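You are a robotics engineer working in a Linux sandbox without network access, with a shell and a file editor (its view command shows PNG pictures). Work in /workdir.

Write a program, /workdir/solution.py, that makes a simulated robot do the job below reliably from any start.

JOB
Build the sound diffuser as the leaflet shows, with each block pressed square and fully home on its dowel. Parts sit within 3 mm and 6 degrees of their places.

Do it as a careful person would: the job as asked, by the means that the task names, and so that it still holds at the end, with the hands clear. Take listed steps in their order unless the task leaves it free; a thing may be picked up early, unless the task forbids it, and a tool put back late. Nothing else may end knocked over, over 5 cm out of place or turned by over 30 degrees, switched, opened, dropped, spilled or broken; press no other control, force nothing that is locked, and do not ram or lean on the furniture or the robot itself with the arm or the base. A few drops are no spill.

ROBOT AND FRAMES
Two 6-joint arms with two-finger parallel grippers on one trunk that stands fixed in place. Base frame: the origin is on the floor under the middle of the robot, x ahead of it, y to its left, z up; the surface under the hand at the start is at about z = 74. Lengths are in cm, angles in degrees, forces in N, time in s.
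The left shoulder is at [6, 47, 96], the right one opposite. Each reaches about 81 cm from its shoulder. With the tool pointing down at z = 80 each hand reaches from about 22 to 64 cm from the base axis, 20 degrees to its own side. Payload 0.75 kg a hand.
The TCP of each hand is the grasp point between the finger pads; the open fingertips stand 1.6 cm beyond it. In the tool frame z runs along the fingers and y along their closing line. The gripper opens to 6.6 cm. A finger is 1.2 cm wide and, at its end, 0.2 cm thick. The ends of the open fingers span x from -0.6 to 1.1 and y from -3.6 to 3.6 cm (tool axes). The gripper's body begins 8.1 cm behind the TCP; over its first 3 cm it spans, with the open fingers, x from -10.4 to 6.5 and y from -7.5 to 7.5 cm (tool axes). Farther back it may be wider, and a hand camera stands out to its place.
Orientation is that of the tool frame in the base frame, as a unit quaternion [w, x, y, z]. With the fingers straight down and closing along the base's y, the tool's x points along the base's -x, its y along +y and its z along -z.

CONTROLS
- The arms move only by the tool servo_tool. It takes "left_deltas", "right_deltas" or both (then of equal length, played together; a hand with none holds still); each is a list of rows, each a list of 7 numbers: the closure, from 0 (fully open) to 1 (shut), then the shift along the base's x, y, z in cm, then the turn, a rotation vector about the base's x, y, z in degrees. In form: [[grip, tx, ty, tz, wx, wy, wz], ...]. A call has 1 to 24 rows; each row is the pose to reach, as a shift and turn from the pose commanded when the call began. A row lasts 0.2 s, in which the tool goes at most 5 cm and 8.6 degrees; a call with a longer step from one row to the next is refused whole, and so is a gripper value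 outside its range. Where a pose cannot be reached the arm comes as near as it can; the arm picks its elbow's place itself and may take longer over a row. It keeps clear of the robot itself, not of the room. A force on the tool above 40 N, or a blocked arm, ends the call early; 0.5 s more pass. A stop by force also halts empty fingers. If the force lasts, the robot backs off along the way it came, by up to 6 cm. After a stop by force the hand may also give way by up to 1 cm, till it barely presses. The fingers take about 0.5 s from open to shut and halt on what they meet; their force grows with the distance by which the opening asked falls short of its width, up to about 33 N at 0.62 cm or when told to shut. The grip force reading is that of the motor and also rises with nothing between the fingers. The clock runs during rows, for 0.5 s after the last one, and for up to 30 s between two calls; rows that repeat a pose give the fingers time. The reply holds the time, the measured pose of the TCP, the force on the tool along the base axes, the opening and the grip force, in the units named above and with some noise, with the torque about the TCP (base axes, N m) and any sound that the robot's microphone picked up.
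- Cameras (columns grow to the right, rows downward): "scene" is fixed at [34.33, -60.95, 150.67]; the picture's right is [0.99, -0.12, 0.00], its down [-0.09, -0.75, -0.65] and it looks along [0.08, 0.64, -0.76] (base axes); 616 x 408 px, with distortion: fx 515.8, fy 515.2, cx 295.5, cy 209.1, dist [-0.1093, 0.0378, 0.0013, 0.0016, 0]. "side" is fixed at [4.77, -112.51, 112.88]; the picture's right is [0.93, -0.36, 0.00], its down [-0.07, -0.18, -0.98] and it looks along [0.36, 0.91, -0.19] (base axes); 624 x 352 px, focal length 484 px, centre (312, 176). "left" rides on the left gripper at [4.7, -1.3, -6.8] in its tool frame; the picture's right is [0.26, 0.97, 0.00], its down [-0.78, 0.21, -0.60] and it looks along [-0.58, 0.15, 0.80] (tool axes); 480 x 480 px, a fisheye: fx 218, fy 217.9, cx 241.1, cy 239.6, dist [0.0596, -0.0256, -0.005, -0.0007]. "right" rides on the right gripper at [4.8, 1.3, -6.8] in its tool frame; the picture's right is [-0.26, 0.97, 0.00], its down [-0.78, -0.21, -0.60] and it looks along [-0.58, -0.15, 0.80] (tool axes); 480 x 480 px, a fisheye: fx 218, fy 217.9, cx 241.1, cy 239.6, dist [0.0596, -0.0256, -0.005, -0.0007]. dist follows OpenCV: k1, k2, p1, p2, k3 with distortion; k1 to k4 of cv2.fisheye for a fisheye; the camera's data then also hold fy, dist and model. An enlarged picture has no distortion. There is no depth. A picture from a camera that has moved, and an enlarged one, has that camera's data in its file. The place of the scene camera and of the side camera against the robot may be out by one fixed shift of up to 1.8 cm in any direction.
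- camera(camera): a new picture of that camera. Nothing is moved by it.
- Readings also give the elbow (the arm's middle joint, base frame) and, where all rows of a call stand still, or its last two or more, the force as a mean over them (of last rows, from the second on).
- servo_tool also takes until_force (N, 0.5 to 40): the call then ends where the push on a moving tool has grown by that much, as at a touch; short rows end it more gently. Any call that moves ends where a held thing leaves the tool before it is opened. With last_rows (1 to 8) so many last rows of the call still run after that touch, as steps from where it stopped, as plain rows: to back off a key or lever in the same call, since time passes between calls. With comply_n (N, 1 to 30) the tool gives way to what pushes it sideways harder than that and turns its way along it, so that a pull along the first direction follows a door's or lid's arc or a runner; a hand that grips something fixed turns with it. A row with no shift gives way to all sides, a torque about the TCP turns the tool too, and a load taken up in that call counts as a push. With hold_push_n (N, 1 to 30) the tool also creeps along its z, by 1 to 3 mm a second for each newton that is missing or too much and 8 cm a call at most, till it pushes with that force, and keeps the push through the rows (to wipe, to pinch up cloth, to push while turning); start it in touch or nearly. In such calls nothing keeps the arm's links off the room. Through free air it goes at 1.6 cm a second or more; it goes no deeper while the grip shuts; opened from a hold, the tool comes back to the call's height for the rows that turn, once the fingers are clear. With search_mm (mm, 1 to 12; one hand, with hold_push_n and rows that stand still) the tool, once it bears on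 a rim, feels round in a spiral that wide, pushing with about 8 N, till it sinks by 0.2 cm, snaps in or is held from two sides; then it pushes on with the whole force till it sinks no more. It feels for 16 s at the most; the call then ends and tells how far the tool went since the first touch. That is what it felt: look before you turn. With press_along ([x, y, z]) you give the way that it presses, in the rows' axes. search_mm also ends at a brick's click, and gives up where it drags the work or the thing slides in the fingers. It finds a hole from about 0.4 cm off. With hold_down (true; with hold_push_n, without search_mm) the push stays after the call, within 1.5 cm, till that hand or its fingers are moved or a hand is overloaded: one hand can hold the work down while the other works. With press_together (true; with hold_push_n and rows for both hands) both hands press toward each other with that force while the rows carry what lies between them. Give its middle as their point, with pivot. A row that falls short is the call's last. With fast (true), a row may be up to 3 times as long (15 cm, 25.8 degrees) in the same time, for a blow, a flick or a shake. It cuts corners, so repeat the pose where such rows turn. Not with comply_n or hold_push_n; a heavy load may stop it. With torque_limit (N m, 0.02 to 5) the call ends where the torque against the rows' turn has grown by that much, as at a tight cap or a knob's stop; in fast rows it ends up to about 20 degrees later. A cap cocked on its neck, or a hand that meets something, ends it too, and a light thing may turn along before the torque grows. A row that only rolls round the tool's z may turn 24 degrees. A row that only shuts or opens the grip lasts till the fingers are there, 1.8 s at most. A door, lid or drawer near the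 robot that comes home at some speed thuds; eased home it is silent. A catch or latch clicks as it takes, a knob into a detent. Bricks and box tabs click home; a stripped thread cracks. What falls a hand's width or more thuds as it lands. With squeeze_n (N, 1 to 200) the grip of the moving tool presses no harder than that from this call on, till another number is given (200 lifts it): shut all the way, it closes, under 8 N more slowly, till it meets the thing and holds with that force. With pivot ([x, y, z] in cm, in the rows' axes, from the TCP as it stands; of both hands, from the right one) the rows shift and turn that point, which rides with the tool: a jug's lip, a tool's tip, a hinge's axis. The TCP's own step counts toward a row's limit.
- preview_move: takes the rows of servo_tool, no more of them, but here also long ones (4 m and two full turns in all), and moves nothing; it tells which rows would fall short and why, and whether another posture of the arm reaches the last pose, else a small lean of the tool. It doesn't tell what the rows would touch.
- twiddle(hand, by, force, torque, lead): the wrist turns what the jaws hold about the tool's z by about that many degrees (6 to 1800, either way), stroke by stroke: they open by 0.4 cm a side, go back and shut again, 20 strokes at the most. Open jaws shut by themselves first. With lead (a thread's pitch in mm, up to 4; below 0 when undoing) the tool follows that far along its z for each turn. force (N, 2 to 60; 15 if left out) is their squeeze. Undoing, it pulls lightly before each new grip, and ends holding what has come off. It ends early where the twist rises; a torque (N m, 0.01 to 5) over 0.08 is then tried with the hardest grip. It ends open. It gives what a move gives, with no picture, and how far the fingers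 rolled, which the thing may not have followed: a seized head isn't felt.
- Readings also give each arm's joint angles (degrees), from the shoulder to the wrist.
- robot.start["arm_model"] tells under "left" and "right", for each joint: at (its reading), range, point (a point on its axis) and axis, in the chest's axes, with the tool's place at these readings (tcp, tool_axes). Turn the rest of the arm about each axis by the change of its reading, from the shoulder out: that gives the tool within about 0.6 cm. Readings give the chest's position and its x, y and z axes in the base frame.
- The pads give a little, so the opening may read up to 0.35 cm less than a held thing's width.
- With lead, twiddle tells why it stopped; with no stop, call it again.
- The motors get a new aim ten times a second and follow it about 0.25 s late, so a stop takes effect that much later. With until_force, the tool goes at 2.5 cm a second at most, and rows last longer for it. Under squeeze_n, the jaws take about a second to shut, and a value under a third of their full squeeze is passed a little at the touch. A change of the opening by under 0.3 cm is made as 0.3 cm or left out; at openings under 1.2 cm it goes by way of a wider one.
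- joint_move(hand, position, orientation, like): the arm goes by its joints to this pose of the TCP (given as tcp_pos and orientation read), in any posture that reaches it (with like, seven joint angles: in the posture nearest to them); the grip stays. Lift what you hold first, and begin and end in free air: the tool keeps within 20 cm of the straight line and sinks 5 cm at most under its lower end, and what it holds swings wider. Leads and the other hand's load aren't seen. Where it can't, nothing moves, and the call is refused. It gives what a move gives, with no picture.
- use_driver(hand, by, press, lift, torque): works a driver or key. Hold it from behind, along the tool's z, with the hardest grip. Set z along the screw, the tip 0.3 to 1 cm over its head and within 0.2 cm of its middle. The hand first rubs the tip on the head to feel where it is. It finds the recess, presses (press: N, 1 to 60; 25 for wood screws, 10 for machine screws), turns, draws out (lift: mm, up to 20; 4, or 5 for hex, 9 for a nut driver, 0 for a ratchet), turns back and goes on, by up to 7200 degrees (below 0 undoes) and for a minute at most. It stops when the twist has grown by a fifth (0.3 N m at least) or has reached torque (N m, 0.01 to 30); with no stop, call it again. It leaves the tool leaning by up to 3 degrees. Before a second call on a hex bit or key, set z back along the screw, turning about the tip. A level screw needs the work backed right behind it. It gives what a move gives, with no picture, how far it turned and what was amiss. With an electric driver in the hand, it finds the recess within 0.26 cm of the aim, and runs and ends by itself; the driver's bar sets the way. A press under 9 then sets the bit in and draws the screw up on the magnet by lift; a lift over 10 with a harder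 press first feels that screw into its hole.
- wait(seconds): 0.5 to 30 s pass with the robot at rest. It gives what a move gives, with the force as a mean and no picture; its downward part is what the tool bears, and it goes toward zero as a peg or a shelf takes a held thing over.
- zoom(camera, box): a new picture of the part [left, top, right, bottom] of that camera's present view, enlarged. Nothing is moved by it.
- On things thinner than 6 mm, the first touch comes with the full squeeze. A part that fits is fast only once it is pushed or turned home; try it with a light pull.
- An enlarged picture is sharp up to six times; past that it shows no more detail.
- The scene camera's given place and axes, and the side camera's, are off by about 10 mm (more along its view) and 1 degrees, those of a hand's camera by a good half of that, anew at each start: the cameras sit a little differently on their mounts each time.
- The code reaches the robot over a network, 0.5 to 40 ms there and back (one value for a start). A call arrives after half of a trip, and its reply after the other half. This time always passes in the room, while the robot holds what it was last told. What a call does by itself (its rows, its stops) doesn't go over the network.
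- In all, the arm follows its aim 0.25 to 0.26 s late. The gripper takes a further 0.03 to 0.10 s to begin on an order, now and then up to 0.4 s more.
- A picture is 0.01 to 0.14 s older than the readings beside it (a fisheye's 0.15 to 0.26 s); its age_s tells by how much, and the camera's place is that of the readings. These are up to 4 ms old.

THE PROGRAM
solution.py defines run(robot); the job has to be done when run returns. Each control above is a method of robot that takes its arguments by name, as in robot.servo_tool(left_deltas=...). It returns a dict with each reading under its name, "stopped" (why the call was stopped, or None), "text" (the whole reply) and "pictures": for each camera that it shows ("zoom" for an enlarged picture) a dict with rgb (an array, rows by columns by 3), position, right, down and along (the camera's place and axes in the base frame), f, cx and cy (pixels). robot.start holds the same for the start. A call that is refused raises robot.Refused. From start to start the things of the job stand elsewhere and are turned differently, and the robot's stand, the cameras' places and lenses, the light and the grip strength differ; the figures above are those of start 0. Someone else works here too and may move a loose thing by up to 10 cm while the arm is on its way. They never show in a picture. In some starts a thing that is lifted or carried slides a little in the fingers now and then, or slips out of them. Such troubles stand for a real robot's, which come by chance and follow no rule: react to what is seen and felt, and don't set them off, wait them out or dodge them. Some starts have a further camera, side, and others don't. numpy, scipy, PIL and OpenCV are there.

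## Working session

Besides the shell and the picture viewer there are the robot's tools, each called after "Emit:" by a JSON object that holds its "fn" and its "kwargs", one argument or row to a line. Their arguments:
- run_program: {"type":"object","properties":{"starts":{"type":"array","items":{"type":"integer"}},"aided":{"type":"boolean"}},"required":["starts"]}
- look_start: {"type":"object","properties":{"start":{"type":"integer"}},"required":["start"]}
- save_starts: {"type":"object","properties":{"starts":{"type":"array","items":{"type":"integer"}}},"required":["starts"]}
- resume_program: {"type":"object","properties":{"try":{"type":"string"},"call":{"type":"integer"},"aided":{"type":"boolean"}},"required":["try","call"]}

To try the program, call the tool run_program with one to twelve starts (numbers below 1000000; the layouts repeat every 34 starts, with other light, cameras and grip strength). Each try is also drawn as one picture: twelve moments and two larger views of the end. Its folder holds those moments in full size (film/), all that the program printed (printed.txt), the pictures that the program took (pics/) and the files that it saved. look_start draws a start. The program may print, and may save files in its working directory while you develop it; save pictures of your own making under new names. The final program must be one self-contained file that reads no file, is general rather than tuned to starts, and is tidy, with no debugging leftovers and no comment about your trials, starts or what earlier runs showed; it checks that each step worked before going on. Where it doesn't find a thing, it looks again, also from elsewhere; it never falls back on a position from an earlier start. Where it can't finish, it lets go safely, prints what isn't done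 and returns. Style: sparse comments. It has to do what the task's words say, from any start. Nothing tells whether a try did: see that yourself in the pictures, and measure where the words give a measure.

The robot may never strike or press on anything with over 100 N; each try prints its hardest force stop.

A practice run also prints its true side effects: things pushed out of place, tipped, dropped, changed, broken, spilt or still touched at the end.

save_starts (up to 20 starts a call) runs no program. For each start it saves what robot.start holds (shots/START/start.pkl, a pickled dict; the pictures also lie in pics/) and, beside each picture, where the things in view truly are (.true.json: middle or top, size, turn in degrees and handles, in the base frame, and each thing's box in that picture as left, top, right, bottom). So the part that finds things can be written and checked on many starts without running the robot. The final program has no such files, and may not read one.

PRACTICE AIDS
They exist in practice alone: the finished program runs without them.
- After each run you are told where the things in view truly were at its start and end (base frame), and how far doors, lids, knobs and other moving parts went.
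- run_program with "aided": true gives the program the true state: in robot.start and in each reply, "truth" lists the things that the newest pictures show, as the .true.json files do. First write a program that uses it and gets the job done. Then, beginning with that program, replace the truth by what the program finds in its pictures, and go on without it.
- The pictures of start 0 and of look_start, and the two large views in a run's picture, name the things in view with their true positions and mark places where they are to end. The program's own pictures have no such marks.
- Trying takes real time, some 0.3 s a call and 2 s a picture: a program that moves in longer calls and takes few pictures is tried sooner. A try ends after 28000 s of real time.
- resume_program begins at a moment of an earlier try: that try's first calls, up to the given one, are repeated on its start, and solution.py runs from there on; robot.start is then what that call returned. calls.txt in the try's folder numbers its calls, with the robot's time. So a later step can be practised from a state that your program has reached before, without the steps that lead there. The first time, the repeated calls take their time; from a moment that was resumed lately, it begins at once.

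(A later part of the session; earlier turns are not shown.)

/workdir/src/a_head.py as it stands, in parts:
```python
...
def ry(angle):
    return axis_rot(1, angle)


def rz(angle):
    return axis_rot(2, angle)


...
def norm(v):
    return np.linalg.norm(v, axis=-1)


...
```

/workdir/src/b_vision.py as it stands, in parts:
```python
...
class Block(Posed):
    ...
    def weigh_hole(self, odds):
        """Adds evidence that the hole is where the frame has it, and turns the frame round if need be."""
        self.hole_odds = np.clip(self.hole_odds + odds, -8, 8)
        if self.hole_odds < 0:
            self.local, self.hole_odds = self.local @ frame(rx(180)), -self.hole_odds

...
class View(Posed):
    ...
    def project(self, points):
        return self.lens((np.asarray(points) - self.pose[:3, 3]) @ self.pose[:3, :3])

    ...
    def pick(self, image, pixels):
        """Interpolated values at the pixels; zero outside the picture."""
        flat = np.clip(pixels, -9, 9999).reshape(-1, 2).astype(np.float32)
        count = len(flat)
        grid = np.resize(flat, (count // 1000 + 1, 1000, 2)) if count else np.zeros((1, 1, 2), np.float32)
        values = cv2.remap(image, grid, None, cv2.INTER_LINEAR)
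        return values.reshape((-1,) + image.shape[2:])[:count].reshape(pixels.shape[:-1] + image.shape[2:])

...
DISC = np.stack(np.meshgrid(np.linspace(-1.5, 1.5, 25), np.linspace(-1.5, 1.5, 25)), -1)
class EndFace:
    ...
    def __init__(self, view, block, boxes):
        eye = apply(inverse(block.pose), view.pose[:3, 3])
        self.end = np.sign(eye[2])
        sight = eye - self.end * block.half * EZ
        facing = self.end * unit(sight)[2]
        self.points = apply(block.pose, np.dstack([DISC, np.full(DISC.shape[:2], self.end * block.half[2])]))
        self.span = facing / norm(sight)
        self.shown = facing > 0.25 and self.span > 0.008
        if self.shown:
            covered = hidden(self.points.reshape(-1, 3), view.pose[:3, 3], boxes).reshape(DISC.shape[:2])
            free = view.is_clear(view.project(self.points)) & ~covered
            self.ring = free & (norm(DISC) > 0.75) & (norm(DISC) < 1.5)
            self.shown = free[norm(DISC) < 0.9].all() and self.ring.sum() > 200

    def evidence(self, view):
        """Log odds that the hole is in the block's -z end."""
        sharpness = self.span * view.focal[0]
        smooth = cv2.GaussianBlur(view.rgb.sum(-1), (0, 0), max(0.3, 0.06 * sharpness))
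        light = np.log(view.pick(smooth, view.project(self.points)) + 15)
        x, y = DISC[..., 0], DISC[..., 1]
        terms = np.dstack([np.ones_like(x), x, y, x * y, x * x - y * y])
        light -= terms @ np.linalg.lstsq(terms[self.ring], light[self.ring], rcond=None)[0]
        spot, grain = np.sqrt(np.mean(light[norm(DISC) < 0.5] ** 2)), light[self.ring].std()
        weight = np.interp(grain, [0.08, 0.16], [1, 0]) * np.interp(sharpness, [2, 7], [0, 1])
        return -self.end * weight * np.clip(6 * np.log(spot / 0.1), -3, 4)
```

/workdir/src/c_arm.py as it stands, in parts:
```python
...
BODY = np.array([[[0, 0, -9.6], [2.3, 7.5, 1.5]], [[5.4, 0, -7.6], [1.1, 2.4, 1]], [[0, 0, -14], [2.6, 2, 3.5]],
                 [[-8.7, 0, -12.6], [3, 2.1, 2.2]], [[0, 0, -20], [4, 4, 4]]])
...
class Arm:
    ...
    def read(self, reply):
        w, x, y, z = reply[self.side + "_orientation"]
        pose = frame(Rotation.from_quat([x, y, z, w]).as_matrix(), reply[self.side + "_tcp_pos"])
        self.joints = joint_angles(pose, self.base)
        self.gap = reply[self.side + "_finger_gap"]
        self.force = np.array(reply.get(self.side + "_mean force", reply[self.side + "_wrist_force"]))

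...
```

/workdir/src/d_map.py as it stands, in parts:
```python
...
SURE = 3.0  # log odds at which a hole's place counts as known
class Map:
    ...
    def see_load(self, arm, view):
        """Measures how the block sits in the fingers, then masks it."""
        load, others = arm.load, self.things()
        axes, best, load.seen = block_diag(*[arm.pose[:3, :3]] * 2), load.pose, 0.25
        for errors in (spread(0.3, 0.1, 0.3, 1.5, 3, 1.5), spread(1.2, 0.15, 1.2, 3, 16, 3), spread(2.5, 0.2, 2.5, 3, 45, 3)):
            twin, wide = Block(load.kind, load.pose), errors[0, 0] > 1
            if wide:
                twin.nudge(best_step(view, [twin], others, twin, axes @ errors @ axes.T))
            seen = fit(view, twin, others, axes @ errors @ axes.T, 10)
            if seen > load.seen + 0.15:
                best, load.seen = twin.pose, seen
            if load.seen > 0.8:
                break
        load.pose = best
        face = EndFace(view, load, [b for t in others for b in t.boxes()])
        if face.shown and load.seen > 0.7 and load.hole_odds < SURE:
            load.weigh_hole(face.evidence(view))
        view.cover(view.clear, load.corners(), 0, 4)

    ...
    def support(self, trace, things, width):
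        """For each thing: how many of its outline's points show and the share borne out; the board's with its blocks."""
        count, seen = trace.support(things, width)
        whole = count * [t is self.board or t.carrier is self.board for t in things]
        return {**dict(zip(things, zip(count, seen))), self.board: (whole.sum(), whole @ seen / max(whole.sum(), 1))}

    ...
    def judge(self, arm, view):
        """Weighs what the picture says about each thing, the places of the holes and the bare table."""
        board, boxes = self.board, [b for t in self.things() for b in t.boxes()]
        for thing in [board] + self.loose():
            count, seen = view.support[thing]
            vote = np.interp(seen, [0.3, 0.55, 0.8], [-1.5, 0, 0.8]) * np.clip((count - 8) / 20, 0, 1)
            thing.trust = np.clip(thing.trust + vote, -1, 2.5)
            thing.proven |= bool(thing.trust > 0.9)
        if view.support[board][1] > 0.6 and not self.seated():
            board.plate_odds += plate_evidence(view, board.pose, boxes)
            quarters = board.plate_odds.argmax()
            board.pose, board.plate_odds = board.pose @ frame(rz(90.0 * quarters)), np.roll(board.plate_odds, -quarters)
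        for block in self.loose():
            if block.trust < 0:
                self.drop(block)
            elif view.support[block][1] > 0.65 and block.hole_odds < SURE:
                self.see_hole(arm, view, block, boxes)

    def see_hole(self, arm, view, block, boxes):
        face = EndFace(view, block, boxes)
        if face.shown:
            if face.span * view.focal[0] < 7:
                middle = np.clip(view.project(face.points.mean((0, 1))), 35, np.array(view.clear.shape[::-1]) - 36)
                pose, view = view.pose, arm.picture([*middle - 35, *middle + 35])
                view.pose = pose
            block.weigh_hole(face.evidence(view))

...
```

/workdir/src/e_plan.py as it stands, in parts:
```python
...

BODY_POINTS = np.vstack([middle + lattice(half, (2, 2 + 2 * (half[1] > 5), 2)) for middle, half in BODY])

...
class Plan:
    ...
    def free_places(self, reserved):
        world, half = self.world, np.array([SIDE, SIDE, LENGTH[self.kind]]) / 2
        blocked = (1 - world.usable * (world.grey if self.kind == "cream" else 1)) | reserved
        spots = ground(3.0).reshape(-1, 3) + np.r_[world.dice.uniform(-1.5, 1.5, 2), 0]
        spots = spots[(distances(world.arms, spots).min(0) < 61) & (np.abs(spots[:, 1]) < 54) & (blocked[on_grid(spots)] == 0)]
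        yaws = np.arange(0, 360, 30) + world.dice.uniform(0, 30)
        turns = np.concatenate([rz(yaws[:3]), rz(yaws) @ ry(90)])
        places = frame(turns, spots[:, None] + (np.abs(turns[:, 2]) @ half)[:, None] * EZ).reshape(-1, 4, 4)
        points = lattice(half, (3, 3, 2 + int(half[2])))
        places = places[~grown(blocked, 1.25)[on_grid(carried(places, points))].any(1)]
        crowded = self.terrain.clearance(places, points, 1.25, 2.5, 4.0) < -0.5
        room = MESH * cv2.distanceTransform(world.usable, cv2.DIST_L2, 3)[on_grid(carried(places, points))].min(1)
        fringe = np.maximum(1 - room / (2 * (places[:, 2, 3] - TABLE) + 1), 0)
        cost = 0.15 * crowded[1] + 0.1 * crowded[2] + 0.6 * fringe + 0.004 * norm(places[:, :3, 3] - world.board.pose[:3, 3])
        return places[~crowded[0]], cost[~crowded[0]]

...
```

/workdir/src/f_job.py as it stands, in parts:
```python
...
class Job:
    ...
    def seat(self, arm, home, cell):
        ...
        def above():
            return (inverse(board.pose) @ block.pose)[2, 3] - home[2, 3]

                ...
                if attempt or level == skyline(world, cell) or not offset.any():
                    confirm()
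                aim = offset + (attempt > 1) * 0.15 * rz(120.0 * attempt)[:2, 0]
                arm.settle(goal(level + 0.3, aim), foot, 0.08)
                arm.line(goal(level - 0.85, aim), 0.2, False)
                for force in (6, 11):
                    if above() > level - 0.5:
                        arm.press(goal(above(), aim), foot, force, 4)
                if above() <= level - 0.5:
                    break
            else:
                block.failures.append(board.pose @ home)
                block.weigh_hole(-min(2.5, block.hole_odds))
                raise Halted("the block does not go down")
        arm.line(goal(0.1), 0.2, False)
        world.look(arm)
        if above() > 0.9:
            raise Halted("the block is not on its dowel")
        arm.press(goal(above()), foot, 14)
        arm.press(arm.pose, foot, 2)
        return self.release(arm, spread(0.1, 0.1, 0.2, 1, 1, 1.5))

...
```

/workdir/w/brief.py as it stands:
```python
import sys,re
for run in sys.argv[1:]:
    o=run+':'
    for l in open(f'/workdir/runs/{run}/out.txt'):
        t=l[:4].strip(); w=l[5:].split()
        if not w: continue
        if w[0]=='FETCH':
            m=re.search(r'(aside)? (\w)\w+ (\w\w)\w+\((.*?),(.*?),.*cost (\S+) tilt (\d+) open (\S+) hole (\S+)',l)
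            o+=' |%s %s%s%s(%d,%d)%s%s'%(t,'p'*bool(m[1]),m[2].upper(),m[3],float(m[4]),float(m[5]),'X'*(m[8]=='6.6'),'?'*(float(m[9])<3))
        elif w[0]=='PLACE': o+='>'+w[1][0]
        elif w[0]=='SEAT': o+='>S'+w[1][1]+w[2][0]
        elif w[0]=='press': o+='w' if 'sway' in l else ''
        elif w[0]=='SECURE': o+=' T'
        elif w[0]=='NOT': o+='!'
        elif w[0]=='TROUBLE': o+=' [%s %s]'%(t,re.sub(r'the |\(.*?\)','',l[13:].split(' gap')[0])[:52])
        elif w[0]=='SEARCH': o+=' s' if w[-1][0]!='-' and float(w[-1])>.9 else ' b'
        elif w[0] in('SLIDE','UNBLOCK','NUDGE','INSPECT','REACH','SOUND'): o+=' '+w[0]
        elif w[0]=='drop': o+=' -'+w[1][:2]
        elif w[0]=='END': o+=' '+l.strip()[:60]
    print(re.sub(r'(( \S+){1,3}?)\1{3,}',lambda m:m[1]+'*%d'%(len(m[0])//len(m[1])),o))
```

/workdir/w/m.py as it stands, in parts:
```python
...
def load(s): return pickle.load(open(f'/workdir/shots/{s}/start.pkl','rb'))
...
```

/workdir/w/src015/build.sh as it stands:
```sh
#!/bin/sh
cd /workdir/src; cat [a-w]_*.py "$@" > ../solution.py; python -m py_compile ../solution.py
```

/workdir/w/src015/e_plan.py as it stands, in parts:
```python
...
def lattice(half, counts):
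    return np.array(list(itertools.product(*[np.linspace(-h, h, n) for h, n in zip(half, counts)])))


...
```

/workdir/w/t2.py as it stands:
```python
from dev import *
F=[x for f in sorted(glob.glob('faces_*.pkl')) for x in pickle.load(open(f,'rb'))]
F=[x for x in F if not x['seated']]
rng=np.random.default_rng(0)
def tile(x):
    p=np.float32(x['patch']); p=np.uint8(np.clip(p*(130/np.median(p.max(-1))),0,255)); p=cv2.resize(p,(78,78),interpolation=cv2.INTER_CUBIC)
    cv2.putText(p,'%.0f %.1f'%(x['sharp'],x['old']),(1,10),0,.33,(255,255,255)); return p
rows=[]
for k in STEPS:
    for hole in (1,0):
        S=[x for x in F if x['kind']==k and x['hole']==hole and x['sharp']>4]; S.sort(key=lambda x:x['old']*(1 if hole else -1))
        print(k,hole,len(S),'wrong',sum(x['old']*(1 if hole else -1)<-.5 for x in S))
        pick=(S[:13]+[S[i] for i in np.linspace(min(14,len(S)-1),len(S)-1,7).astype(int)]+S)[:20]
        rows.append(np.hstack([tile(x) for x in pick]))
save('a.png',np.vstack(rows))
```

View /workdir/w/a.png

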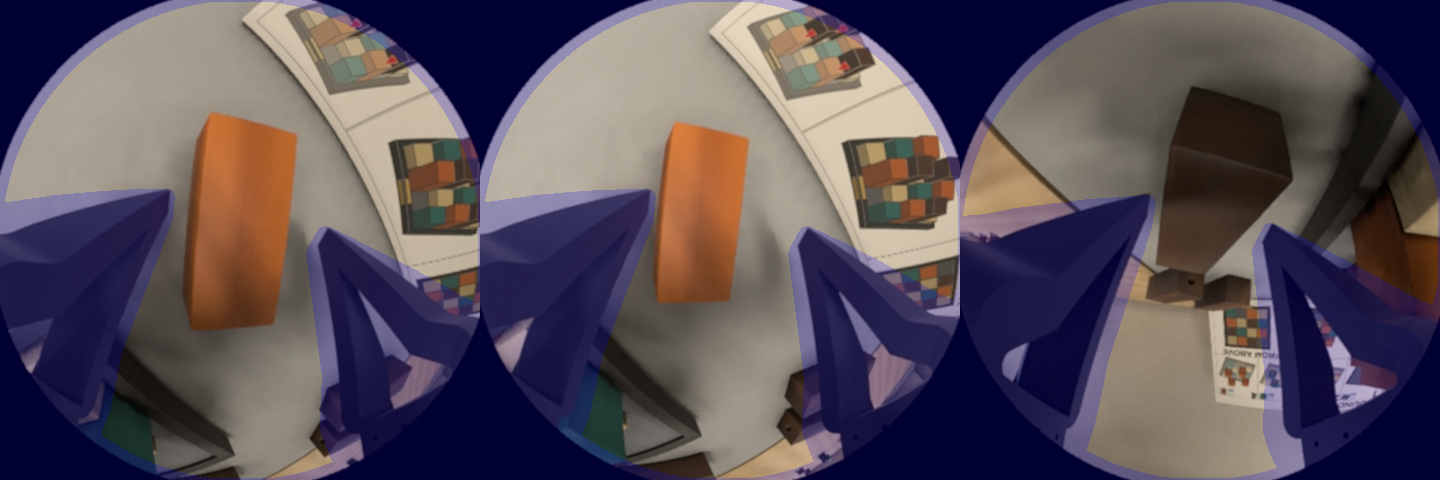

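```bash
cd /workdir/src; cat > ../w/ed.py <<'E'
def sub(f,a,b):
    f='/workdir/src/'+f; s=open(f).read(); assert s.count(a)==1,(f,a,s.count(a)); open(f,'w').write(s.replace(a,b))
E
cd ../w; python - <<'E'
from ed import sub
sub('b_vision.py','''        """Log odds that the hole is in the block's -z end."""
        sharpness = self.span * view.focal[0]
        smooth = cv2.GaussianBlur(view.rgb.sum(-1), (0, 0), max(0.3, 0.06 * sharpness))
        light = np.log(view.pick(smooth, view.project(self.points)) + 15)
        x, y = DISC[..., 0], DISC[..., 1]
        terms = np.dstack([np.ones_like(x), x, y, x * y, x * x - y * y])
        light -= terms @ np.linalg.lstsq(terms[self.ring], light[self.ring], rcond=None)[0]
        spot, grain = np.sqrt(np.mean(light[norm(DISC) < 0.5] ** 2)), light[self.ring].std()
        weight = np.interp(grain, [0.08, 0.16], [1, 0]) * np.interp(sharpness, [2, 7], [0, 1])
        return -self.end * weight * np.clip(6 * np.log(spot / 0.1), -3, 4)
''','''        """Log odds that the hole is in the block's -z end; unlike a shadow, it is crisp and only in the middle."""
        sharpness = self.span * view.focal[0]
        smooth = cv2.GaussianBlur(view.rgb.sum(-1), (0, 0), max(0.3, 0.05 * sharpness))
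        detail = np.log(view.pick(smooth, view.project(self.points)) + 15)
        for _ in range(2):
            detail -= cv2.GaussianBlur(detail, (0, 0), 2.8, borderType=cv2.BORDER_REPLICATE)
        spot, grain = np.sqrt(np.mean(detail[norm(DISC) < 0.65] ** 2)), np.percentile(np.abs(detail[self.ring]), 68)
        weight = np.interp(grain, [0.07, 0.14], [1, 0]) * np.interp(sharpness, [2, 6], [0, 1])
        return -self.end * weight * np.clip(6 * np.log(spot / np.hypot(0.06, 1.45 * grain) + 1e-6), -3.2, 4)
''')
sub('b_vision.py','''            self.ring = free & (norm(DISC) > 0.75) & (norm(DISC) < 1.5)
            self.shown = free[norm(DISC) < 0.9].all() and self.ring.sum() > 200
''','''            self.ring = free & (norm(DISC) > 0.9) & (norm(DISC) < 1.35)
            self.shown = free[norm(DISC) < 0.9].all() and self.ring.sum() > 130
''')
sub('d_map.py','if face.shown and load.seen > 0.7 and load.hole_odds < SURE:','if face.shown and load.seen > 0.7:')
sub('d_map.py','elif view.support[block][1] > 0.65 and block.hole_odds < SURE:','elif view.support[block][1] > 0.65:')
sub('d_map.py','if face.span * view.focal[0] < 7:','if face.span * view.focal[0] < 6 and block.hole_odds < SURE:')
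sub('e_plan.py','np.concatenate([rz(yaws[:3]), rz(yaws) @ ry(90)])','np.concatenate([rz(yaws[:3]), rz(yaws) @ ry(90), rz(yaws[:3]) @ ry(180)])')
sub('e_plan.py','''BODY_POINTS = np.vstack([middle + lattice(half, (2, 2 + 2 * (half[1] > 5), 2)) for middle, half in BODY])''',
 '''BODY_POINTS = np.vstack([middle + lattice(half, np.maximum(half / 1.4 + 1.6, 2).astype(int)) for middle, half in BODY[:-1]]
                        + [BODY[-1, 0] + lattice(BODY[-1, 1], (3, 3, 2))])''')
sub('f_job.py','''                if above() <= level - 0.5:
                    break
            else:
                block.failures.append(board.pose @ home)
                block.weigh_hole(-min(2.5, block.hole_odds))
                raise''','''                if above() <= level - 0.5:
                    break
                block.failures += [board.pose @ home] * (attempt % 2)
                block.weigh_hole(-min(1.0, block.hole_odds) * (not offset.any()))
            else:
                raise''')
E
sed -i 's/cream\[\]//' faces.py; python - <<'E'
from dev import *
print(len(BODY_POINTS),[np.maximum(h/1.4+1.6,2).astype(int) for m,h in BODY])
E
export OMP_NUM_THREADS=1; (python faces.py 019_start0 019_start1 019_start8 019_start9 & python faces.py 020_start1 020_start15 020_start26 020_start4; wait) >/dev/null; sed -i "s/x\['sharp'\]>4\]/x['sharp']>2.5]/; s/if not x\['seated'\]\]/if 1]/; s/S\[:13\]+/S[:7]+/; s/len(S)-1,7)/len(S)-1,3)/; s/+S)\[:20\]/+S)[:10]/; s/save('a.png',np.vstack(rows))/save('a.png',mont(rows,2))/" t2.py; python t2.py
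```

```text
129 [array([3, 6, 2]), array([2, 3, 2]), array([3, 3, 4]), array([3, 3, 3]), array([4, 4, 4])]
cream 1 12 wrong 1
cream 0 2132 wrong 3
teal 1 157 wrong 4
teal 0 1117 wrong 0
orange 1 298 wrong 4
orange 0 1169 wrong 0
brown 1 417 wrong 6
brown 0 619 wrong 0
```

View /workdir/w/a.png

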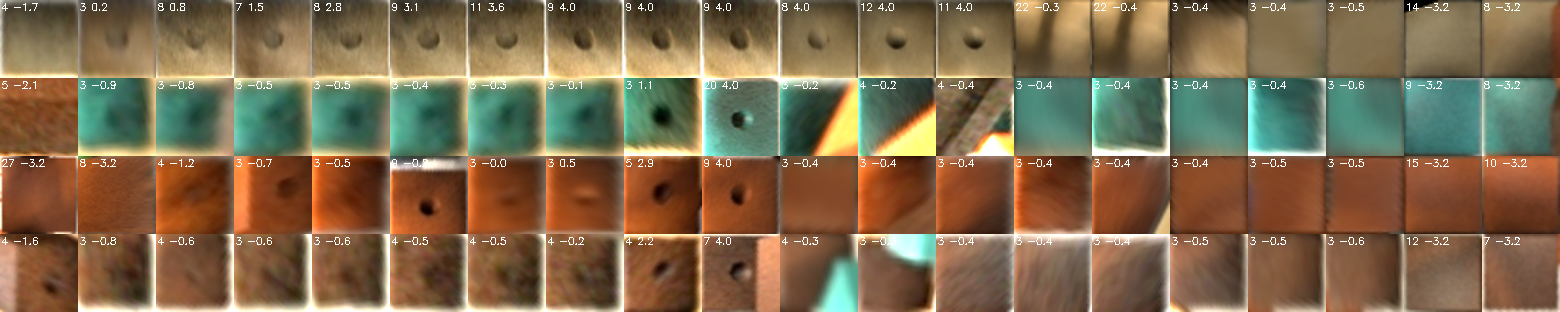

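```bash
cd /workdir/w; python - <<'E'
from ed import sub
sub('b_vision.py','np.interp(sharpness, [2, 6], [0, 1])','np.interp(sharpness, [2.8, 6], [0, 1])')
E
cd ../src; ./build.sh x_log.py; cd ../w; OMP_NUM_THREADS=1 python mock.py -d 35 9 | cut -c1-200
```

```text
35 left 0 mv 30 park 5 X 2  sim 1112 cpu 26 r [-13.   0.]
9 left 0 mv 30 park 1 unb 1 nudge 1  sim 1167 cpu 41 r [-13.   0.]
```

Emit:
{"fn": "run_program", "kwargs": {
  "starts": [35,2,3,5,6,7],
  "aided": true
}}

```text
start 35: the program ran to its end; ended at 1834 s after 1145 calls; force stops 1, the hardest at 40 N; side effects: none; picture: runs/021_start35/film.png
truly, at the start (base frame, cm): diffuser board middle [54.0, -11.5, 75.7], turned -90.0 degrees; cream block middle [39.1, -20.1, 75.5], turned 179.0 degrees; cream block middle [46.2, -27.7, 75.5], turned 31.0 degrees; cream block middle [50.3, 14.4, 75.5], turned -153.0 degrees; cream block middle [64.9, 3.9, 75.5], turned 35.0 degrees; teal block middle [54.2, -35.0, 76.0], turned -148.0 degrees; teal block middle [39.8, -12.7, 76.0], turned -37.0 degrees; teal block middle [35.4, 16.5, 76.0], turned -46.0 degrees; orange block middle [65.4, 16.7, 76.0], turned 76.0 degrees; orange block middle [36.7, -32.0, 76.0], turned -31.0 degrees; orange block middle [39.9, -3.6, 76.0], turned 53.0 degrees; orange block middle [64.6, -25.3, 76.0], turned 144.0 degrees; brown block middle [57.6, -26.1, 76.0], turned -50.0 degrees; brown block middle [38.5, -41.9, 76.0], turned 22.0 degrees; brown block middle [62.5, -33.8, 76.0], turned 50.0 degrees; green plug middle [43.0, 20.5, 74.6], turned -90.0 degrees
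truly, at the end (base frame, cm): diffuser board middle [49.2, -24.0, 75.7], turned -95.0 degrees; cream block middle [43.6, -17.3, 77.5], turned -96.0 degrees; cream block middle [47.0, -25.9, 77.5], turned -5.0 degrees; cream block middle [51.5, -22.1, 77.5], turned 85.0 degrees; cream block middle [54.9, -30.8, 77.5], turned -95.0 degrees; teal block middle [51.1, -26.3, 79.0], turned -95.0 degrees; teal block middle [47.7, -17.6, 79.0], turned -5.0 degrees; teal block middle [42.5, -29.7, 79.0], turned -96.0 degrees; orange block middle [46.6, -30.0, 80.5], turned 175.0 degrees; orange block middle [43.2, -21.4, 80.5], turned 175.0 degrees; orange block middle [51.8, -18.0, 80.5], turned -5.0 degrees; orange block middle [55.2, -26.6, 80.5], turned 85.0 degrees; brown block middle [50.7, -30.4, 82.0], turned -5.0 degrees; brown block middle [47.3, -21.8, 82.0], turned -5.0 degrees; brown block middle [55.6, -22.5, 82.0], turned -95.0 degrees; blue plug middle [43.0, 33.0, 74.6], turned -90.0 degrees

start 2: the program ran to its end; ended at 1623 s after 1028 calls; force stops 0; side effects: none; picture: runs/021_start2/film.png
truly, at the start (base frame, cm): diffuser board middle [49.0, -11.5, 75.7], turned -90.0 degrees; cream block middle [41.7, -41.7, 75.5], turned -1.0 degrees; cream block middle [32.2, -27.7, 75.5], turned -169.0 degrees; cream block middle [34.1, -1.4, 75.5], turned -67.0 degrees; cream block middle [50.8, 11.5, 75.5], turned -100.0 degrees; teal block middle [48.7, 2.8, 76.0], turned 47.0 degrees; teal block middle [32.9, 14.9, 76.0], turned -36.0 degrees; teal block middle [60.7, 14.7, 76.0], turned -161.0 degrees; orange block middle [60.1, 3.7, 76.0], turned -7.0 degrees; orange block middle [42.7, -35.2, 76.0], turned 149.0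 degrees; orange block middle [37.1, 6.3, 78.5], turned -121.0 degrees; orange block middle [53.7, -28.1, 76.0], turned 57.0 degrees; brown block middle [56.7, -39.1, 76.0], turned -31.0 degrees; brown block middle [33.3, -17.8, 76.0], turned 165.0 degrees; brown block middle [42.7, -25.9, 76.0], turned -161.0 degrees; green plug middle [38.1, 20.5, 74.6], turned -90.0 degrees
truly, at the end (base frame, cm): diffuser board middle [50.5, -30.1, 75.7], turned -84.0 degrees; cream block middle [57.3, -35.7, 77.5], turned -174.0 degrees; cream block middle [52.4, -27.8, 77.5], turned 6.0 degrees; cream block middle [48.7, -32.4, 77.5], turned 6.0 degrees; cream block middle [43.7, -24.5, 77.5], turned -84.0 degrees; teal block middle [47.8, -24.1, 79.0], turned -174.0 degrees; teal block middle [52.8, -32.0, 79.0], turned -84.0 degrees; teal block middle [45.0, -36.9, 79.0], turned -174.0 degrees; orange block middle [49.1, -36.5, 80.5], turned 96.0 degrees; orange block middle [52.0, -23.7, 80.5], turned 95.0 degrees; orange block middle [44.1, -28.6, 80.5], turned -84.0 degrees; orange block middle [56.9, -31.5, 80.5], turned 96.0 degrees; brown block middle [53.2, -36.1, 82.0], turned -174.0 degrees; brown block middle [48.3, -28.2, 82.0], turned 6.0 degrees; brown block middle [56.5, -27.4, 82.0], turned 96.0 degrees; blue plug middle [38.1, 33.0, 74.6], turned -90.0 degrees

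start 3: the program ran to its end; ended at 1470 s after 955 calls; force stops 0; side effects: none; picture: runs/021_start3/film.png
truly, at the start (base frame, cm): diffuser board middle [48.9, -1.5, 75.7], turned -90.0 degrees; cream block middle [41.4, -23.3, 75.5], turned 38.0 degrees; cream block middle [43.4, -31.5, 75.5], turned -46.0 degrees; cream block middle [48.7, 16.1, 75.5], turned 12.0 degrees; cream block middle [47.3, 23.6, 75.5], turned -97.0 degrees; teal block middle [54.0, -20.6, 76.0], turned 12.0 degrees; teal block middle [30.3, -3.4, 76.0], turned 78.0 degrees; teal block middle [41.9, 12.5, 76.0], turned -86.0 degrees; orange block middle [55.8, 11.8, 76.0], turned -21.0 degrees; orange block middle [62.8, -9.5, 76.0], turned -121.0 degrees; orange block middle [33.0, 12.0, 76.0], turned -86.0 degrees; orange block middle [58.7, 22.4, 76.0], turned -156.0 degrees; brown block middle [32.0, -16.9, 76.0], turned -88.0 degrees; brown block middle [62.7, 5.6, 76.0], turned 89.0 degrees; brown block middle [68.6, -26.1, 76.0], turned 97.0 degrees; green plug middle [38.1, 30.5, 74.6], turned -90.0 degrees
truly, at the end (base frame, cm): diffuser board middle [40.3, -7.5, 75.7], turned -102.0 degrees; cream block middle [37.8, -9.1, 77.5], turned 78.0 degrees; cream block middle [42.8, -6.0, 77.5], turned -102.0 degrees; cream block middle [45.1, -15.0, 77.5], turned 168.0 degrees; cream block middle [35.6, -0.1, 77.5], turned -103.0 degrees; teal block middle [32.9, -12.3, 79.0], turned -103.0 degrees; teal block middle [41.9, -10.0, 79.0], turned 169.0 degrees; teal block middle [39.6, -1.0, 79.0], turned 168.0 degrees; orange block middle [36.9, -13.2, 80.5], turned -12.0 degrees; orange block middle [45.9, -10.9, 80.5], turned -102.0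 degrees; orange block middle [43.7, -1.9, 80.5], turned -103.0 degrees; orange block middle [34.7, -4.2, 80.5], turned 168.0 degrees; brown block middle [46.8, -6.9, 82.0], turned -12.0 degrees; brown block middle [41.0, -14.1, 82.0], turned -12.0 degrees; brown block middle [38.7, -5.1, 82.0], turned -102.0 degrees; blue plug middle [38.1, 43.0, 74.6], turned -90.0 degrees

start 5: the program ran to its end; ended at 1510 s after 955 calls; force stops 0; side effects: none; picture: runs/021_start5/film.png
truly, at the start (base frame, cm): diffuser board middle [49.3, -2.5, 75.7], turned -88.0 degrees; cream block middle [30.5, -29.3, 75.5], turned -79.0 degrees; cream block middle [36.9, -31.3, 75.5], turned 95.0 degrees; cream block middle [59.9, 27.9, 75.5], turned 66.0 degrees; cream block middle [31.6, -1.8, 75.5], turned -134.0 degrees; teal block middle [40.3, -16.4, 77.0], turned -100.0 degrees; teal block middle [32.9, 17.2, 76.0], turned -167.0 degrees; teal block middle [32.7, 8.0, 76.0], turned 160.0 degrees; orange block middle [64.1, 14.1, 76.0], turned 113.0 degrees; orange block middle [33.3, -19.8, 76.0], turned 95.0 degrees; orange block middle [49.2, 13.2, 76.0], turned 17.0 degrees; orange block middle [44.8, 22.9, 76.0], turned 70.0 degrees; brown block middle [60.3, -23.0, 76.0], turned -11.0 degrees; brown block middle [63.9, -3.7, 76.0], turned -96.0 degrees; brown block middle [48.0, -27.1, 76.0], turned -137.0 degrees; green plug middle [38.1, 30.5, 74.6], turned -90.0 degrees
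truly, at the end (base frame, cm): diffuser board middle [40.5, -9.6, 75.7], turned -93.0 degrees; cream block middle [42.7, -7.6, 77.5], turned -1.0 degrees; cream block middle [38.4, -11.6, 77.5], turned -3.0 degrees; cream block middle [46.5, -16.1, 77.5], turned -2.0 degrees; cream block middle [34.6, -3.1, 77.5], turned -93.0 degrees; teal block middle [42.5, -11.8, 79.0], turned -3.0 degrees; teal block middle [38.8, -3.3, 79.0], turned 177.0 degrees; teal block middle [34.0, -15.5, 79.0], turned 87.0 degrees; orange block middle [46.7, -12.0, 80.5], turned -3.0 degrees; orange block middle [38.2, -15.7, 80.5], turned 177.0 degrees; orange block middle [42.9, -3.5, 80.5], turned -3.0 degrees; orange block middle [34.4, -7.2, 80.5], turned 177.0 degrees; brown block middle [38.6, -7.4, 82.0], turned -92.0 degrees; brown block middle [46.9, -7.9, 82.0], turned -3.0 degrees; brown block middle [42.3, -15.9, 82.0], turned 177.0 degrees; blue plug middle [38.1, 43.0, 74.6], turned -90.0 degrees

start 6: the program ran to its end; ended at 1475 s after 950 calls; force stops 0; side effects: none; picture: runs/021_start6/film.png
truly, at the start (base frame, cm): diffuser board middle [48.9, -1.5, 75.7], turned -90.0 degrees; cream block middle [48.5, -19.0, 75.5], turned -70.0 degrees; cream block middle [34.1, -15.0, 75.5], turned -86.0 degrees; cream block middle [31.2, 12.2, 75.5], turned -57.0 degrees; cream block middle [34.1, 5.2, 75.5], turned -69.0 degrees; teal block middle [30.7, -3.3, 76.0], turned 138.0 degrees; teal block middle [37.7, 21.8, 76.0], turned 1.0 degrees; teal block middle [62.1, 27.2, 76.0], turned -2.0 degrees; orange block middle [62.9, 17.3, 76.0], turned -56.0 degrees; orange block middle [31.4, -23.8, 76.0], turned 89.0 degrees; orange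 block middle [48.0, 12.7, 76.0], turned -163.0 degrees; orange block middle [56.4, 15.7, 76.0], turned 88.0 degrees; brown block middle [57.9, -22.5, 76.0], turned 105.0 degrees; brown block middle [41.8, -24.0, 76.0], turned 91.0 degrees; brown block middle [62.4, -4.5, 76.0], turned 87.0 degrees; green plug middle [38.1, 30.5, 74.6], turned -90.0 degrees
truly, at the end (base frame, cm): diffuser board middle [32.4, -9.2, 75.7], turned -94.0 degrees; cream block middle [34.7, -7.3, 77.5], turned -93.0 degrees; cream block middle [30.3, -11.1, 77.5], turned -4.0 degrees; cream block middle [38.3, -15.8, 77.5], turned -4.0 degrees; cream block middle [26.7, -2.6, 77.5], turned 176.0 degrees; teal block middle [34.4, -11.4, 79.0], turned -94.0 degrees; teal block middle [30.8, -2.9, 79.0], turned -4.0 degrees; teal block middle [25.9, -15.0, 79.0], turned 176.0 degrees; orange block middle [38.6, -11.7, 80.5], turned 87.0 degrees; orange block middle [30.0, -15.3, 80.5], turned 177.0 degrees; orange block middle [34.9, -3.1, 80.5], turned 177.0 degrees; orange block middle [26.4, -6.7, 80.5], turned -4.0 degrees; brown block middle [34.1, -15.5, 82.0], turned 177.0 degrees; brown block middle [30.5, -7.0, 82.0], turned -4.0 degrees; brown block middle [38.8, -7.5, 82.0], turned 176.0 degrees; blue plug middle [38.1, 43.0, 74.6], turned -90.0 degrees

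start 7: the program ran to its end; ended at 1539 s after 981 calls; force stops 0; side effects: none; picture: runs/021_start7/film.png
truly, at the start (base frame, cm): diffuser board middle [46.6, -0.9, 75.7], turned -87.0 degrees; cream block middle [30.6, -29.8, 75.5], turned 32.0 degrees; cream block middle [30.3, -17.7, 75.5], turned -66.0 degrees; cream block middle [41.0, 21.0, 75.5], turned 43.0 degrees; cream block middle [30.1, -8.0, 75.5], turned 103.0 degrees; teal block middle [55.8, -25.9, 76.0], turned 132.0 degrees; teal block middle [32.8, 24.6, 76.0], turned -64.0 degrees; teal block middle [30.5, 10.3, 76.0], turned 65.0 degrees; orange block middle [55.6, 23.0, 76.0], turned 141.0 degrees; orange block middle [57.3, -18.0, 76.0], turned -8.0 degrees; orange block middle [63.6, 19.4, 76.0], turned -81.0 degrees; orange block middle [48.7, 18.4, 76.0], turned -98.0 degrees; brown block middle [44.0, -19.1, 76.0], turned 17.0 degrees; brown block middle [40.3, -31.4, 76.0], turned -110.0 degrees; brown block middle [62.2, -4.8, 76.0], turned 72.0 degrees; green plug middle [38.1, 30.5, 74.6], turned -90.0 degrees
truly, at the end (base frame, cm): diffuser board middle [36.8, -9.0, 75.7], turned -91.0 degrees; cream block middle [34.7, -11.0, 77.5], turned -1.0 degrees; cream block middle [39.0, -6.9, 77.5], turned -1.0 degrees; cream block middle [42.9, -15.3, 77.5], turned -91.0 degrees; cream block middle [30.7, -2.6, 77.5], turned 179.0 degrees; teal block middle [38.9, -11.1, 79.0], turned 90.0 degrees; teal block middle [34.9, -2.7, 79.0], turned 178.0 degrees; teal block middle [30.5, -15.0, 79.0], turned 179.0 degrees; orange block middle [30.7, -6.7, 80.5], turned 89.0 degrees; orange block middle [43.0, -11.2, 80.5], turned -2.0 degrees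; orange block middle [34.6, -15.1, 80.5], turned -92.0 degrees; orange block middle [39.0, -2.8, 80.5], turned -2.0 degrees; brown block middle [38.8, -15.2, 82.0], turned -1.0 degrees; brown block middle [34.8, -6.8, 82.0], turned -1.0 degrees; brown block middle [43.1, -7.0, 82.0], turned -1.0 degrees; blue plug middle [38.1, 43.0, 74.6], turned -90.0 degrees
```

```bash
cd /workdir; python w/brief.py 021_start35 021_start2 021_start3 021_start5 021_start6 021_start7 | sed 's/stopped in row [0-9]* : //g'; grep -h "SLIDE\|SURVEYED" runs/021_start6/out.txt | cut -c1-120
```

```text
021_start35: s s |88 pRte(39,-12)?>l |113 pRte(54,-35)>l |132 pRor(36,-32)>l |151 pRcr(46,-27)>u |174 pRcr(39,-20)>u |201 pRcr(38,-22)>l |226 pRbr(57,-26)X>l |254 pRor(64,-25)>l -br |284 pRor(51,-29)>l SLIDE b b |339 Rcr(48,6)>S22w T |391 Lcr(50,14) -cr>u |419 Rcr(48,-5)>S11 T |476 Lcr(41,10)>l |516 Lcr(48,7)>u |545 Rcr(43,4)>u s -br s s [584 operands could not be broadcast together with remapp] s*9 |626 Rcr(49,-7) -or>u s |655 Rcr(48,-6)>u |676 Rcr(49,-5)>S30 T -or |714 Lcr(65,3)X>u -br -br |743 Rcr(36,-13)>S03 T s -br |802 Rte(37,-53)>S12w T |860 Rte(53,-47)>u |898 Rte(37,-52)>S20 T |946 Lte(35,16)>u |979 Rte(42,4)>S33 T |1042 Ror(45,-50)>S31 -br T s s |1112 Ror(35,5)>u |1144 Ror(51,-47)>S02 T |1198 Lor(39,-3)>u |1238 Ror(45,-5)>S10 T s -br s*6 |1320 Lor(65,16)X>u -br s s s |1376 Ror(45,-5)>S23 T |1427 Rbr(38,-42)>u |1455 Rbr(48,-5)>S21 T s*4 -br s s -br s |1551 Rbr(62,-34)>l -br s s |1584 Rbr(47,-45)>u s -br s s |1623 Rbr(50,-6) -br>S01 [1670 operands could not be broadcast together with remapp] T s s s |1693 Rbr(60,-49)>l |1718 Rbr(41,-49)>u |1760 Rbr(49,-7)>S13 T INSPECT 1834 END cpu 97 steps 155 pending []
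021_start2: |71 pRcr(41,-41)>u |100 pRor(53,-27)>l |128 pRor(42,-35)>l |149 pRbr(56,-38)>l |170 pRbr(33,-17)?>u |194 pRbr(42,-25)X>l SLIDE b b -br s -br s -br s |266 Rcr(33,-1)>S22w T |313 Rcr(31,-27)>S11w T |367 Rcr(32,-36)>S03 T |415 Lcr(50,11)>u |441 pRbr(51,-38)? |453 Rcr(35,-6)>S30 T |498 Lte(60,15)>u |533 Rte(44,-11)>S33w T -or s s |602 Lte(32,15)? |612 Lte(32,15)>l |632 Rte(31,0) -or>S12ww T |698 Rte(48,3)>l |722 Rte(44,-10)>S20 T |777 Ror(36,6)? |782 Ror(36,6)>S31 T |835 Ror(39,-50) -br>l |859 Ror(49,-49)>u -br s s |896 Ror(38,-46) -br>S02 T s -or s [967 operands could not be broadcast together with remapp] s |972 Ror(48,-11)>u s |1007 Ror(51,-12)>S10 -br T s*8 -or s*8 |1129 Lor(60,4)>l |1158 Ror(48,-3)>u |1189 Ror(50,-12)>S23 -or T |1245 Rbr(30,-49)>u |1276 Rbr(48,-14)>S13 -br T |1338 Rbr(31,-17)>l |1363 Lbr(45,-3)>u |1399 Rbr(41,-11)>S21 T s s s -or s s [1481 operands could not be broadcast together with remapp] s |1486 Rbr(57,-50)>l |1512 Lbr(43,2)>u |1548 Rbr(42,-11)>S01 T INSPECT 1623 END cpu 124 steps 136 pending []
021_start3: -te |142 pRte(30,-3)>l |181 pRbr(32,-16)>l SLIDE -cr [222 held thing left tool; commanded p] b s |233 pRcr(46,-16)>u SLIDE [269 held thing left tool; commanded ] b |276 Rcr(45,-23)>S22 T |317 Rcr(43,-31)>S11 T |360 Lcr(47,24)>S30 T |405 Lcr(48,16)>u |429 Rcr(47,5)>u |458 Rcr(43,-24)>S03w -br T |507 Rte(52,-30)>S12w T |566 Lte(41,12)>u |599 Lte(44,9)>S20 T |644 Rte(54,-20)>l |673 Rte(43,-27)>S33 T |725 Lor(58,22)>u |760 Lor(42,10)>S31 T |812 Ror(62,-9)>u -or |846 Ror(56,-14)>S02 T |900 Ror(33,12)>u |936 Ror(55,-13)>S10 T |988 Lor(55,12)>l |1020 Ror(36,16)>u -or |1057 Ror(56,-14) b>S23 [1080 block or board has shifted]>S23 T |1120 Rbr(32,-28)>u |1153 Rbr(56,-13)>S01 T |1216 Lbr(62,6)X>u>u -br |1257 Rbr(38,6)>S13 T |1322 Rbr(68,-25)X [1333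 block is not between fingers] -br |1336 Rbr(69,-25)X? |1349 Rbr(69,-25)X>l |1371 Rbr(42,-28)>u |1398 Rbr(57,-13)>S21 T INSPECT 1470 END cpu 109 steps 113 pending []
021_start5: -or |69 pRor(33,-19)?>l |112 pRte(40,-16)>u |132 pLcr(32,-1)>u -te |163 pRbr(48,-27)>l SLIDE [200 held thing left tool; commanded ] b |206 Rcr(37,-31)>S22 T |258 Rcr(31,-29)>S11 T |306 Lcr(39,12)>S30 T |354 Lcr(60,28)>u |376 Rcr(43,3)>u -br s -cr -or s -cr -or s*5 |435 Rcr(41,-28) -br>S03 T s s s |497 Rte(45,-39)>S12 T |540 Lte(33,17)? |553 Lte(33,17)>l |576 Lte(33,18)>S20w T |642 Lte(33,7)>l |668 Rte(36,12)>u |699 Rte(42,-25)>S33w T |758 Ror(56,-34)>u s s s |799 Ror(41,-28)>S23 -br T s s |865 Lor(45,22)>u |895 Lor(39,8)>S31w -br T s s |969 Lor(65,14)>u |1000 Ror(41,5)>S02 T |1058 Lor(50,13)>l |1092 Ror(36,7)>u |1129 Ror(41,-27)>S10 T |1180 Rbr(36,-46)? |1191 Rbr(35,-46)>u |1226 Rbr(42,-26)>S13 T |1294 Rbr(61,-23)>l |1321 Rbr(40,-31)>u |1351 Rbr(41,-27)>S21 T |1405 Rbr(64,-3)X>u |1434 Rbr(43,-26)>S01 T INSPECT 1510 END cpu 98 steps 114 pending []
021_start6: |70 pRcr(34,-14)>u |99 pRte(30,-3)>l |128 pLcr(34,5)>u SLIDE b -br b |179 Rcr(48,-18) b b>S11 [202 block or board has shifted]>S11 T |234 Rcr(51,-27)>S22w T |282 Lcr(39,14)>S30 T |329 Lcr(31,12)>u |359 Rcr(36,6)>u |383 Rcr(49,-10)>S03 T |427 Rte(45,-36)>S12 T |482 Lte(37,22)? |491 Lte(37,22)>u |526 Lte(35,8)>S20 T |575 Lte(62,27)>l |600 Lte(33,11)>u |627 Rte(37,7)>S33w T |685 Lor(48,13)>u |725 Lor(39,9)>S10 T |774 Ror(31,-23)>l |806 Ror(36,-39)>u |832 Ror(50,-6)>S23 T |886 Lor(56,16)>l |912 Lor(34,9)>u |938 Lor(39,8)>S31 T |992 Lor(63,17)>l [1014 held thing left tool; commanded ] -or s |1022 Lor(34,13)? |1033 Lor(34,13)>u |1064 Ror(50,-6)>S02 T |1118 Rbr(41,-25)>u |1145 Rbr(48,-18)>S21 T |1206 Rbr(58,-22)>l |1231 Rbr(45,-24)>u |1268 Rbr(50,-12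)>S13 T |1328 Rbr(62,-4)X>l |1363 Rbr(43,-32)>u |1394 Rbr(48,-14)>S01 T INSPECT 1475 END cpu 103 steps 106 pending []
021_start7: |70 pRcr(30,-17)>u |99 pRbr(44,-19)?>l>l |124 pLcr(30,-8)>u SLIDE b b |185 Rcr(48,-24)>S11 T |225 Rcr(31,-29)>S22 T |267 Lcr(37,15)>S30w T |317 Lcr(41,21)>u |342 Rcr(36,4)>S03w T |396 Lte(33,24)>S20w T |458 Lte(30,10)>u |488 Rte(36,8)>S33w T |551 Rte(56,-25)>u |576 Rte(53,-48)>S12 [590 held thing left tool; commanded p] -te s s |601 Rte(49,-45)? |604 Rte(49,-45)>S12 [634 block or board has shifted]>S12ww T |679 Lor(49,18)>u |713 Lor(38,7)>S31 [727 held thing left tool; commanded p] -or s |734 Lor(56,23)>u |774 Lor(44,8)>S31 T |825 Lor(31,11)? |830 Lor(31,11)>l |849 Lor(35,7)>u |876 Lor(39,8)>S10 T |935 Ror(57,-17)>l [955 held thing left tool; commanded p] -or s |962 Ror(58,-16)? |974 Ror(58,-16)>l |1004 Ror(38,-45)>u |1032 Ror(55,-17)>S02 T |1085 Lor(64,19)>l |1121 Lor(37,13)>u |1147 Ror(38,5)>S23w T |1208 Rbr(49,-37)>u |1248 Rbr(53,-13)>S13 T |1307 Rbr(40,-31)>u |1349 Rbr(43,-27)>S21 [1365 block or board has shifted]>S21 T |1407 Rbr(62,-4)X>l |1433 Rbr(41,-35)>u |1466 Rbr(42,-25)>S01 T INSPECT 1539 END cpu 101 steps 112 pending []
  70 SURVEYED [-62.5   34.5   68.87] cr2.5/8.0 cr2.5/8.0 cr1.5/6.4 te2.5/3.8 or2.5/2.5 or2.5/6.4 br2.5/6.4 br2.5/5.5 br2
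 152 SLIDE right [-12.  -5.   0.] 0.76 tilt 15 from [49.19 -1.2 ] -89.82901476128971
```

View /workdir/runs/021_start6/film.png

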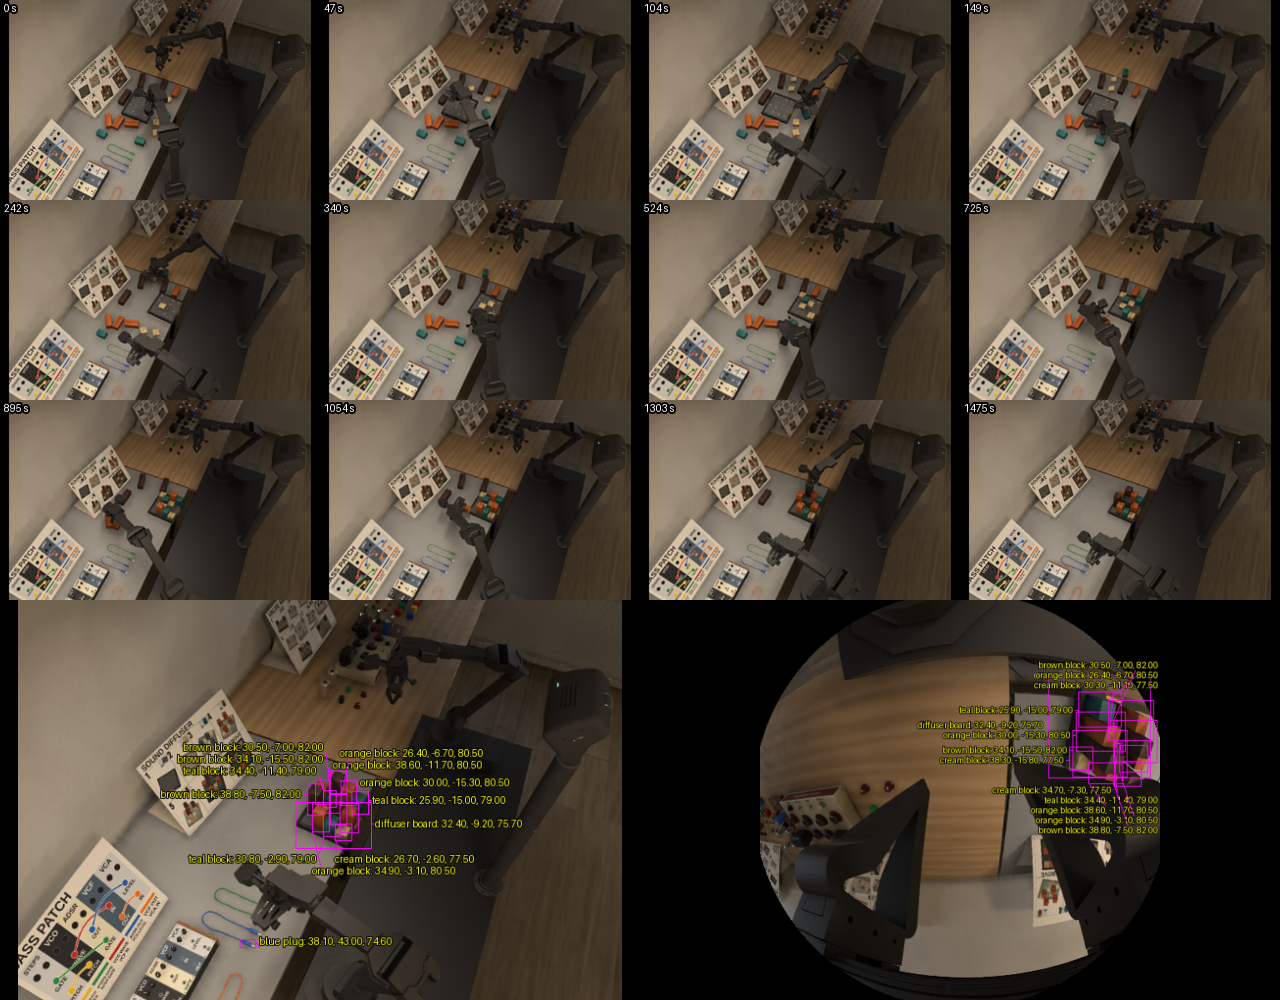

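```bash
cd /workdir; awk '($1>=160 && $1<=206)' runs/021_start6/out.txt | cut -c1-170 | grep -v "line miss"; grep -h -A22 "TROUBLE operands" runs/021_start2/out.txt | head -24 | grep -v "x_log\|\^\|r = f(" | cut -c1-170 | tail -9; grep -h " drop " runs/021_start{35,2,5}/out.txt | awk '{printf "%s:%s ",$1,$3}'
```

```text
 161    v030 c101 r n14 sup 0.84/376 slack 0.03/0.08
 163    v031 c103 r n14 sup 0.94/290 slack 0.08/0.03
 166       gap 0.76
 173 SEARCH 0 [4, 3, 4, 3] board -0.5
 176    drop brown(42.1,-23.9,76.0)
 176    v032 c111 r n14 sup 0.86/476 slack 0.08/0.10 +brown(41.5,-25.1,76.0)
 176 SEARCH 1 [4, 3, 4, 3] board 0.6
 179    v033 c114 r n14 sup 0.88/419 slack 0.05/0.06
 179 FETCH  right cream(48.8,-18.8,75.5) cost 0.3 tilt 15 open 5.0 hole 8.0 q [35. 39. 92. -7. 36. 24.]
 183    v034 c116 r n14 sup 0.84/322 slack 0.05/0.07 board(33.0,-8.7,74.0)0.5
 185    v035 c118 r n14 sup 0.86/283 slack 0.05/0.07 board(33.0,-8.7,74.0)0.3
 188       gap 3.91
 189    v036 c122 r n14 sup 0.81/186 slack 0.02/0.05 load 0.94 [0. 0. 0.] board(33.0,-8.7,74.0)0.6
 189 SEARCH 0 [4, 3, 4, 3] board -0.0
 193    v037 c124 r n14 sup 0.79/330 slack 0.01/0.13 load 0.92 [ 0.    0.01 -0.05]
 193 SEARCH 1 [4, 3, 4, 3] board 0.5
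 198    v038 c126 r n14 sup 0.90/304 slack 0.06/0.14 load 0.88 [-0.01  0.01 -0.15]
 198 SEAT (1, 1) cream right tilt 15 q [ 50.  35.  95.  13.  40. -42.]
 201    v039 c128 r n14 sup 0.89/215 slack 0.06/0.06 load 0.93 [0.09 0.36 2.09] err [-0.1   0.09  3.14  0.42 -2.19  0.4 ]
 202    v040 c130 r n14 sup 0.90/208 slack 0.06/0.19 load 0.95 [ 0.01 -0.06  2.13] err [ 0.03  0.05  2.17  0.11 -2.05 -0.16]
 202 TROUBLE the block or the board has shifted gap 3.91 [2.2 3.  3.8]
 204    v041 c132 r n14 sup 0.85/218 slack 0.06/0.10 load 0.88 [ 0.   -0.01 -0.07]
 204 SEAT (1, 1) cream right tilt 19 q [ 61.  37.  91. -25.  47.  86.]
  File "solution.py", line 2069, in g
  File "solution.py", line 1717, in search
    self.observe(np.r_[point[:2], TABLE + 2])
  File "solution.py", line 1706, in observe
    return self.hover(arm, pose, 0)
  File "solution.py", line 1674, in hover
    return self.world.look(arm)
  File "solution.py", line 2069, in g
--
280:brown(62.5,-33.9,76.0) 404:cream(42.0,10.1,76.0) 576:brown(60.1,-49.8,80.0) 638:orange(39.8,-3.6,76.0) 714:orange(39.6,-3.4,76.0) 738:brown(38.4,-42.0,76.0) 743:brown(38.0,-43.9,76.0) 802:brown(38.4,-42.7,76.0) 1086:brown(60.1,-49.8,80.0) 1300:brown(60.1,-49.7,80.0) 1355:brown(60.0,-49.7,80.0) 1543:brown(60.1,-49.7,80.0) 1548:brown(62.3,-34.2,76.0) 1578:brown(60.0,-49.7,80.0) 1617:brown(60.0,-49.7,80.0) 1632:brown(60.0,-49.7,80.0) 255:brown(57.6,-50.1,80.0) 259:brown(30.0,-49.5,76.0) 262:brown(26.7,-48.9,76.0) 587:orange(49.4,-49.7,76.0) 649:orange(37.0,6.6,78.5) 846:brown(30.1,-49.3,76.0) 890:brown(27.1,-48.8,76.0) 900:brown(57.7,-50.1,80.0) 965:orange(60.1,-51.1,76.0) 1026:brown(57.6,-50.1,80.0) 1091:orange(57.7,-50.2,78.5) 1208:orange(57.6,-50.4,78.5) 1325:brown(52.9,-35.9,82.1) 1474:orange(57.6,-50.3,78.5) 54:orange(45.8,23.6,76.0) 158:teal(33.5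,8.2,76.0) 407:brown(35.9,-46.3,76.0) 413:cream(41.3,-28.0,75.5) 413:orange(56.8,-33.9,76.0) 418:cream(41.4,-27.2,75.5) 418:orange(57.0,-33.2,76.0) 444:brown(35.9,-46.2,76.0) 847:brown(35.9,-46.2,76.0) 944:brown(36.0,-46.1,76.0) 
```

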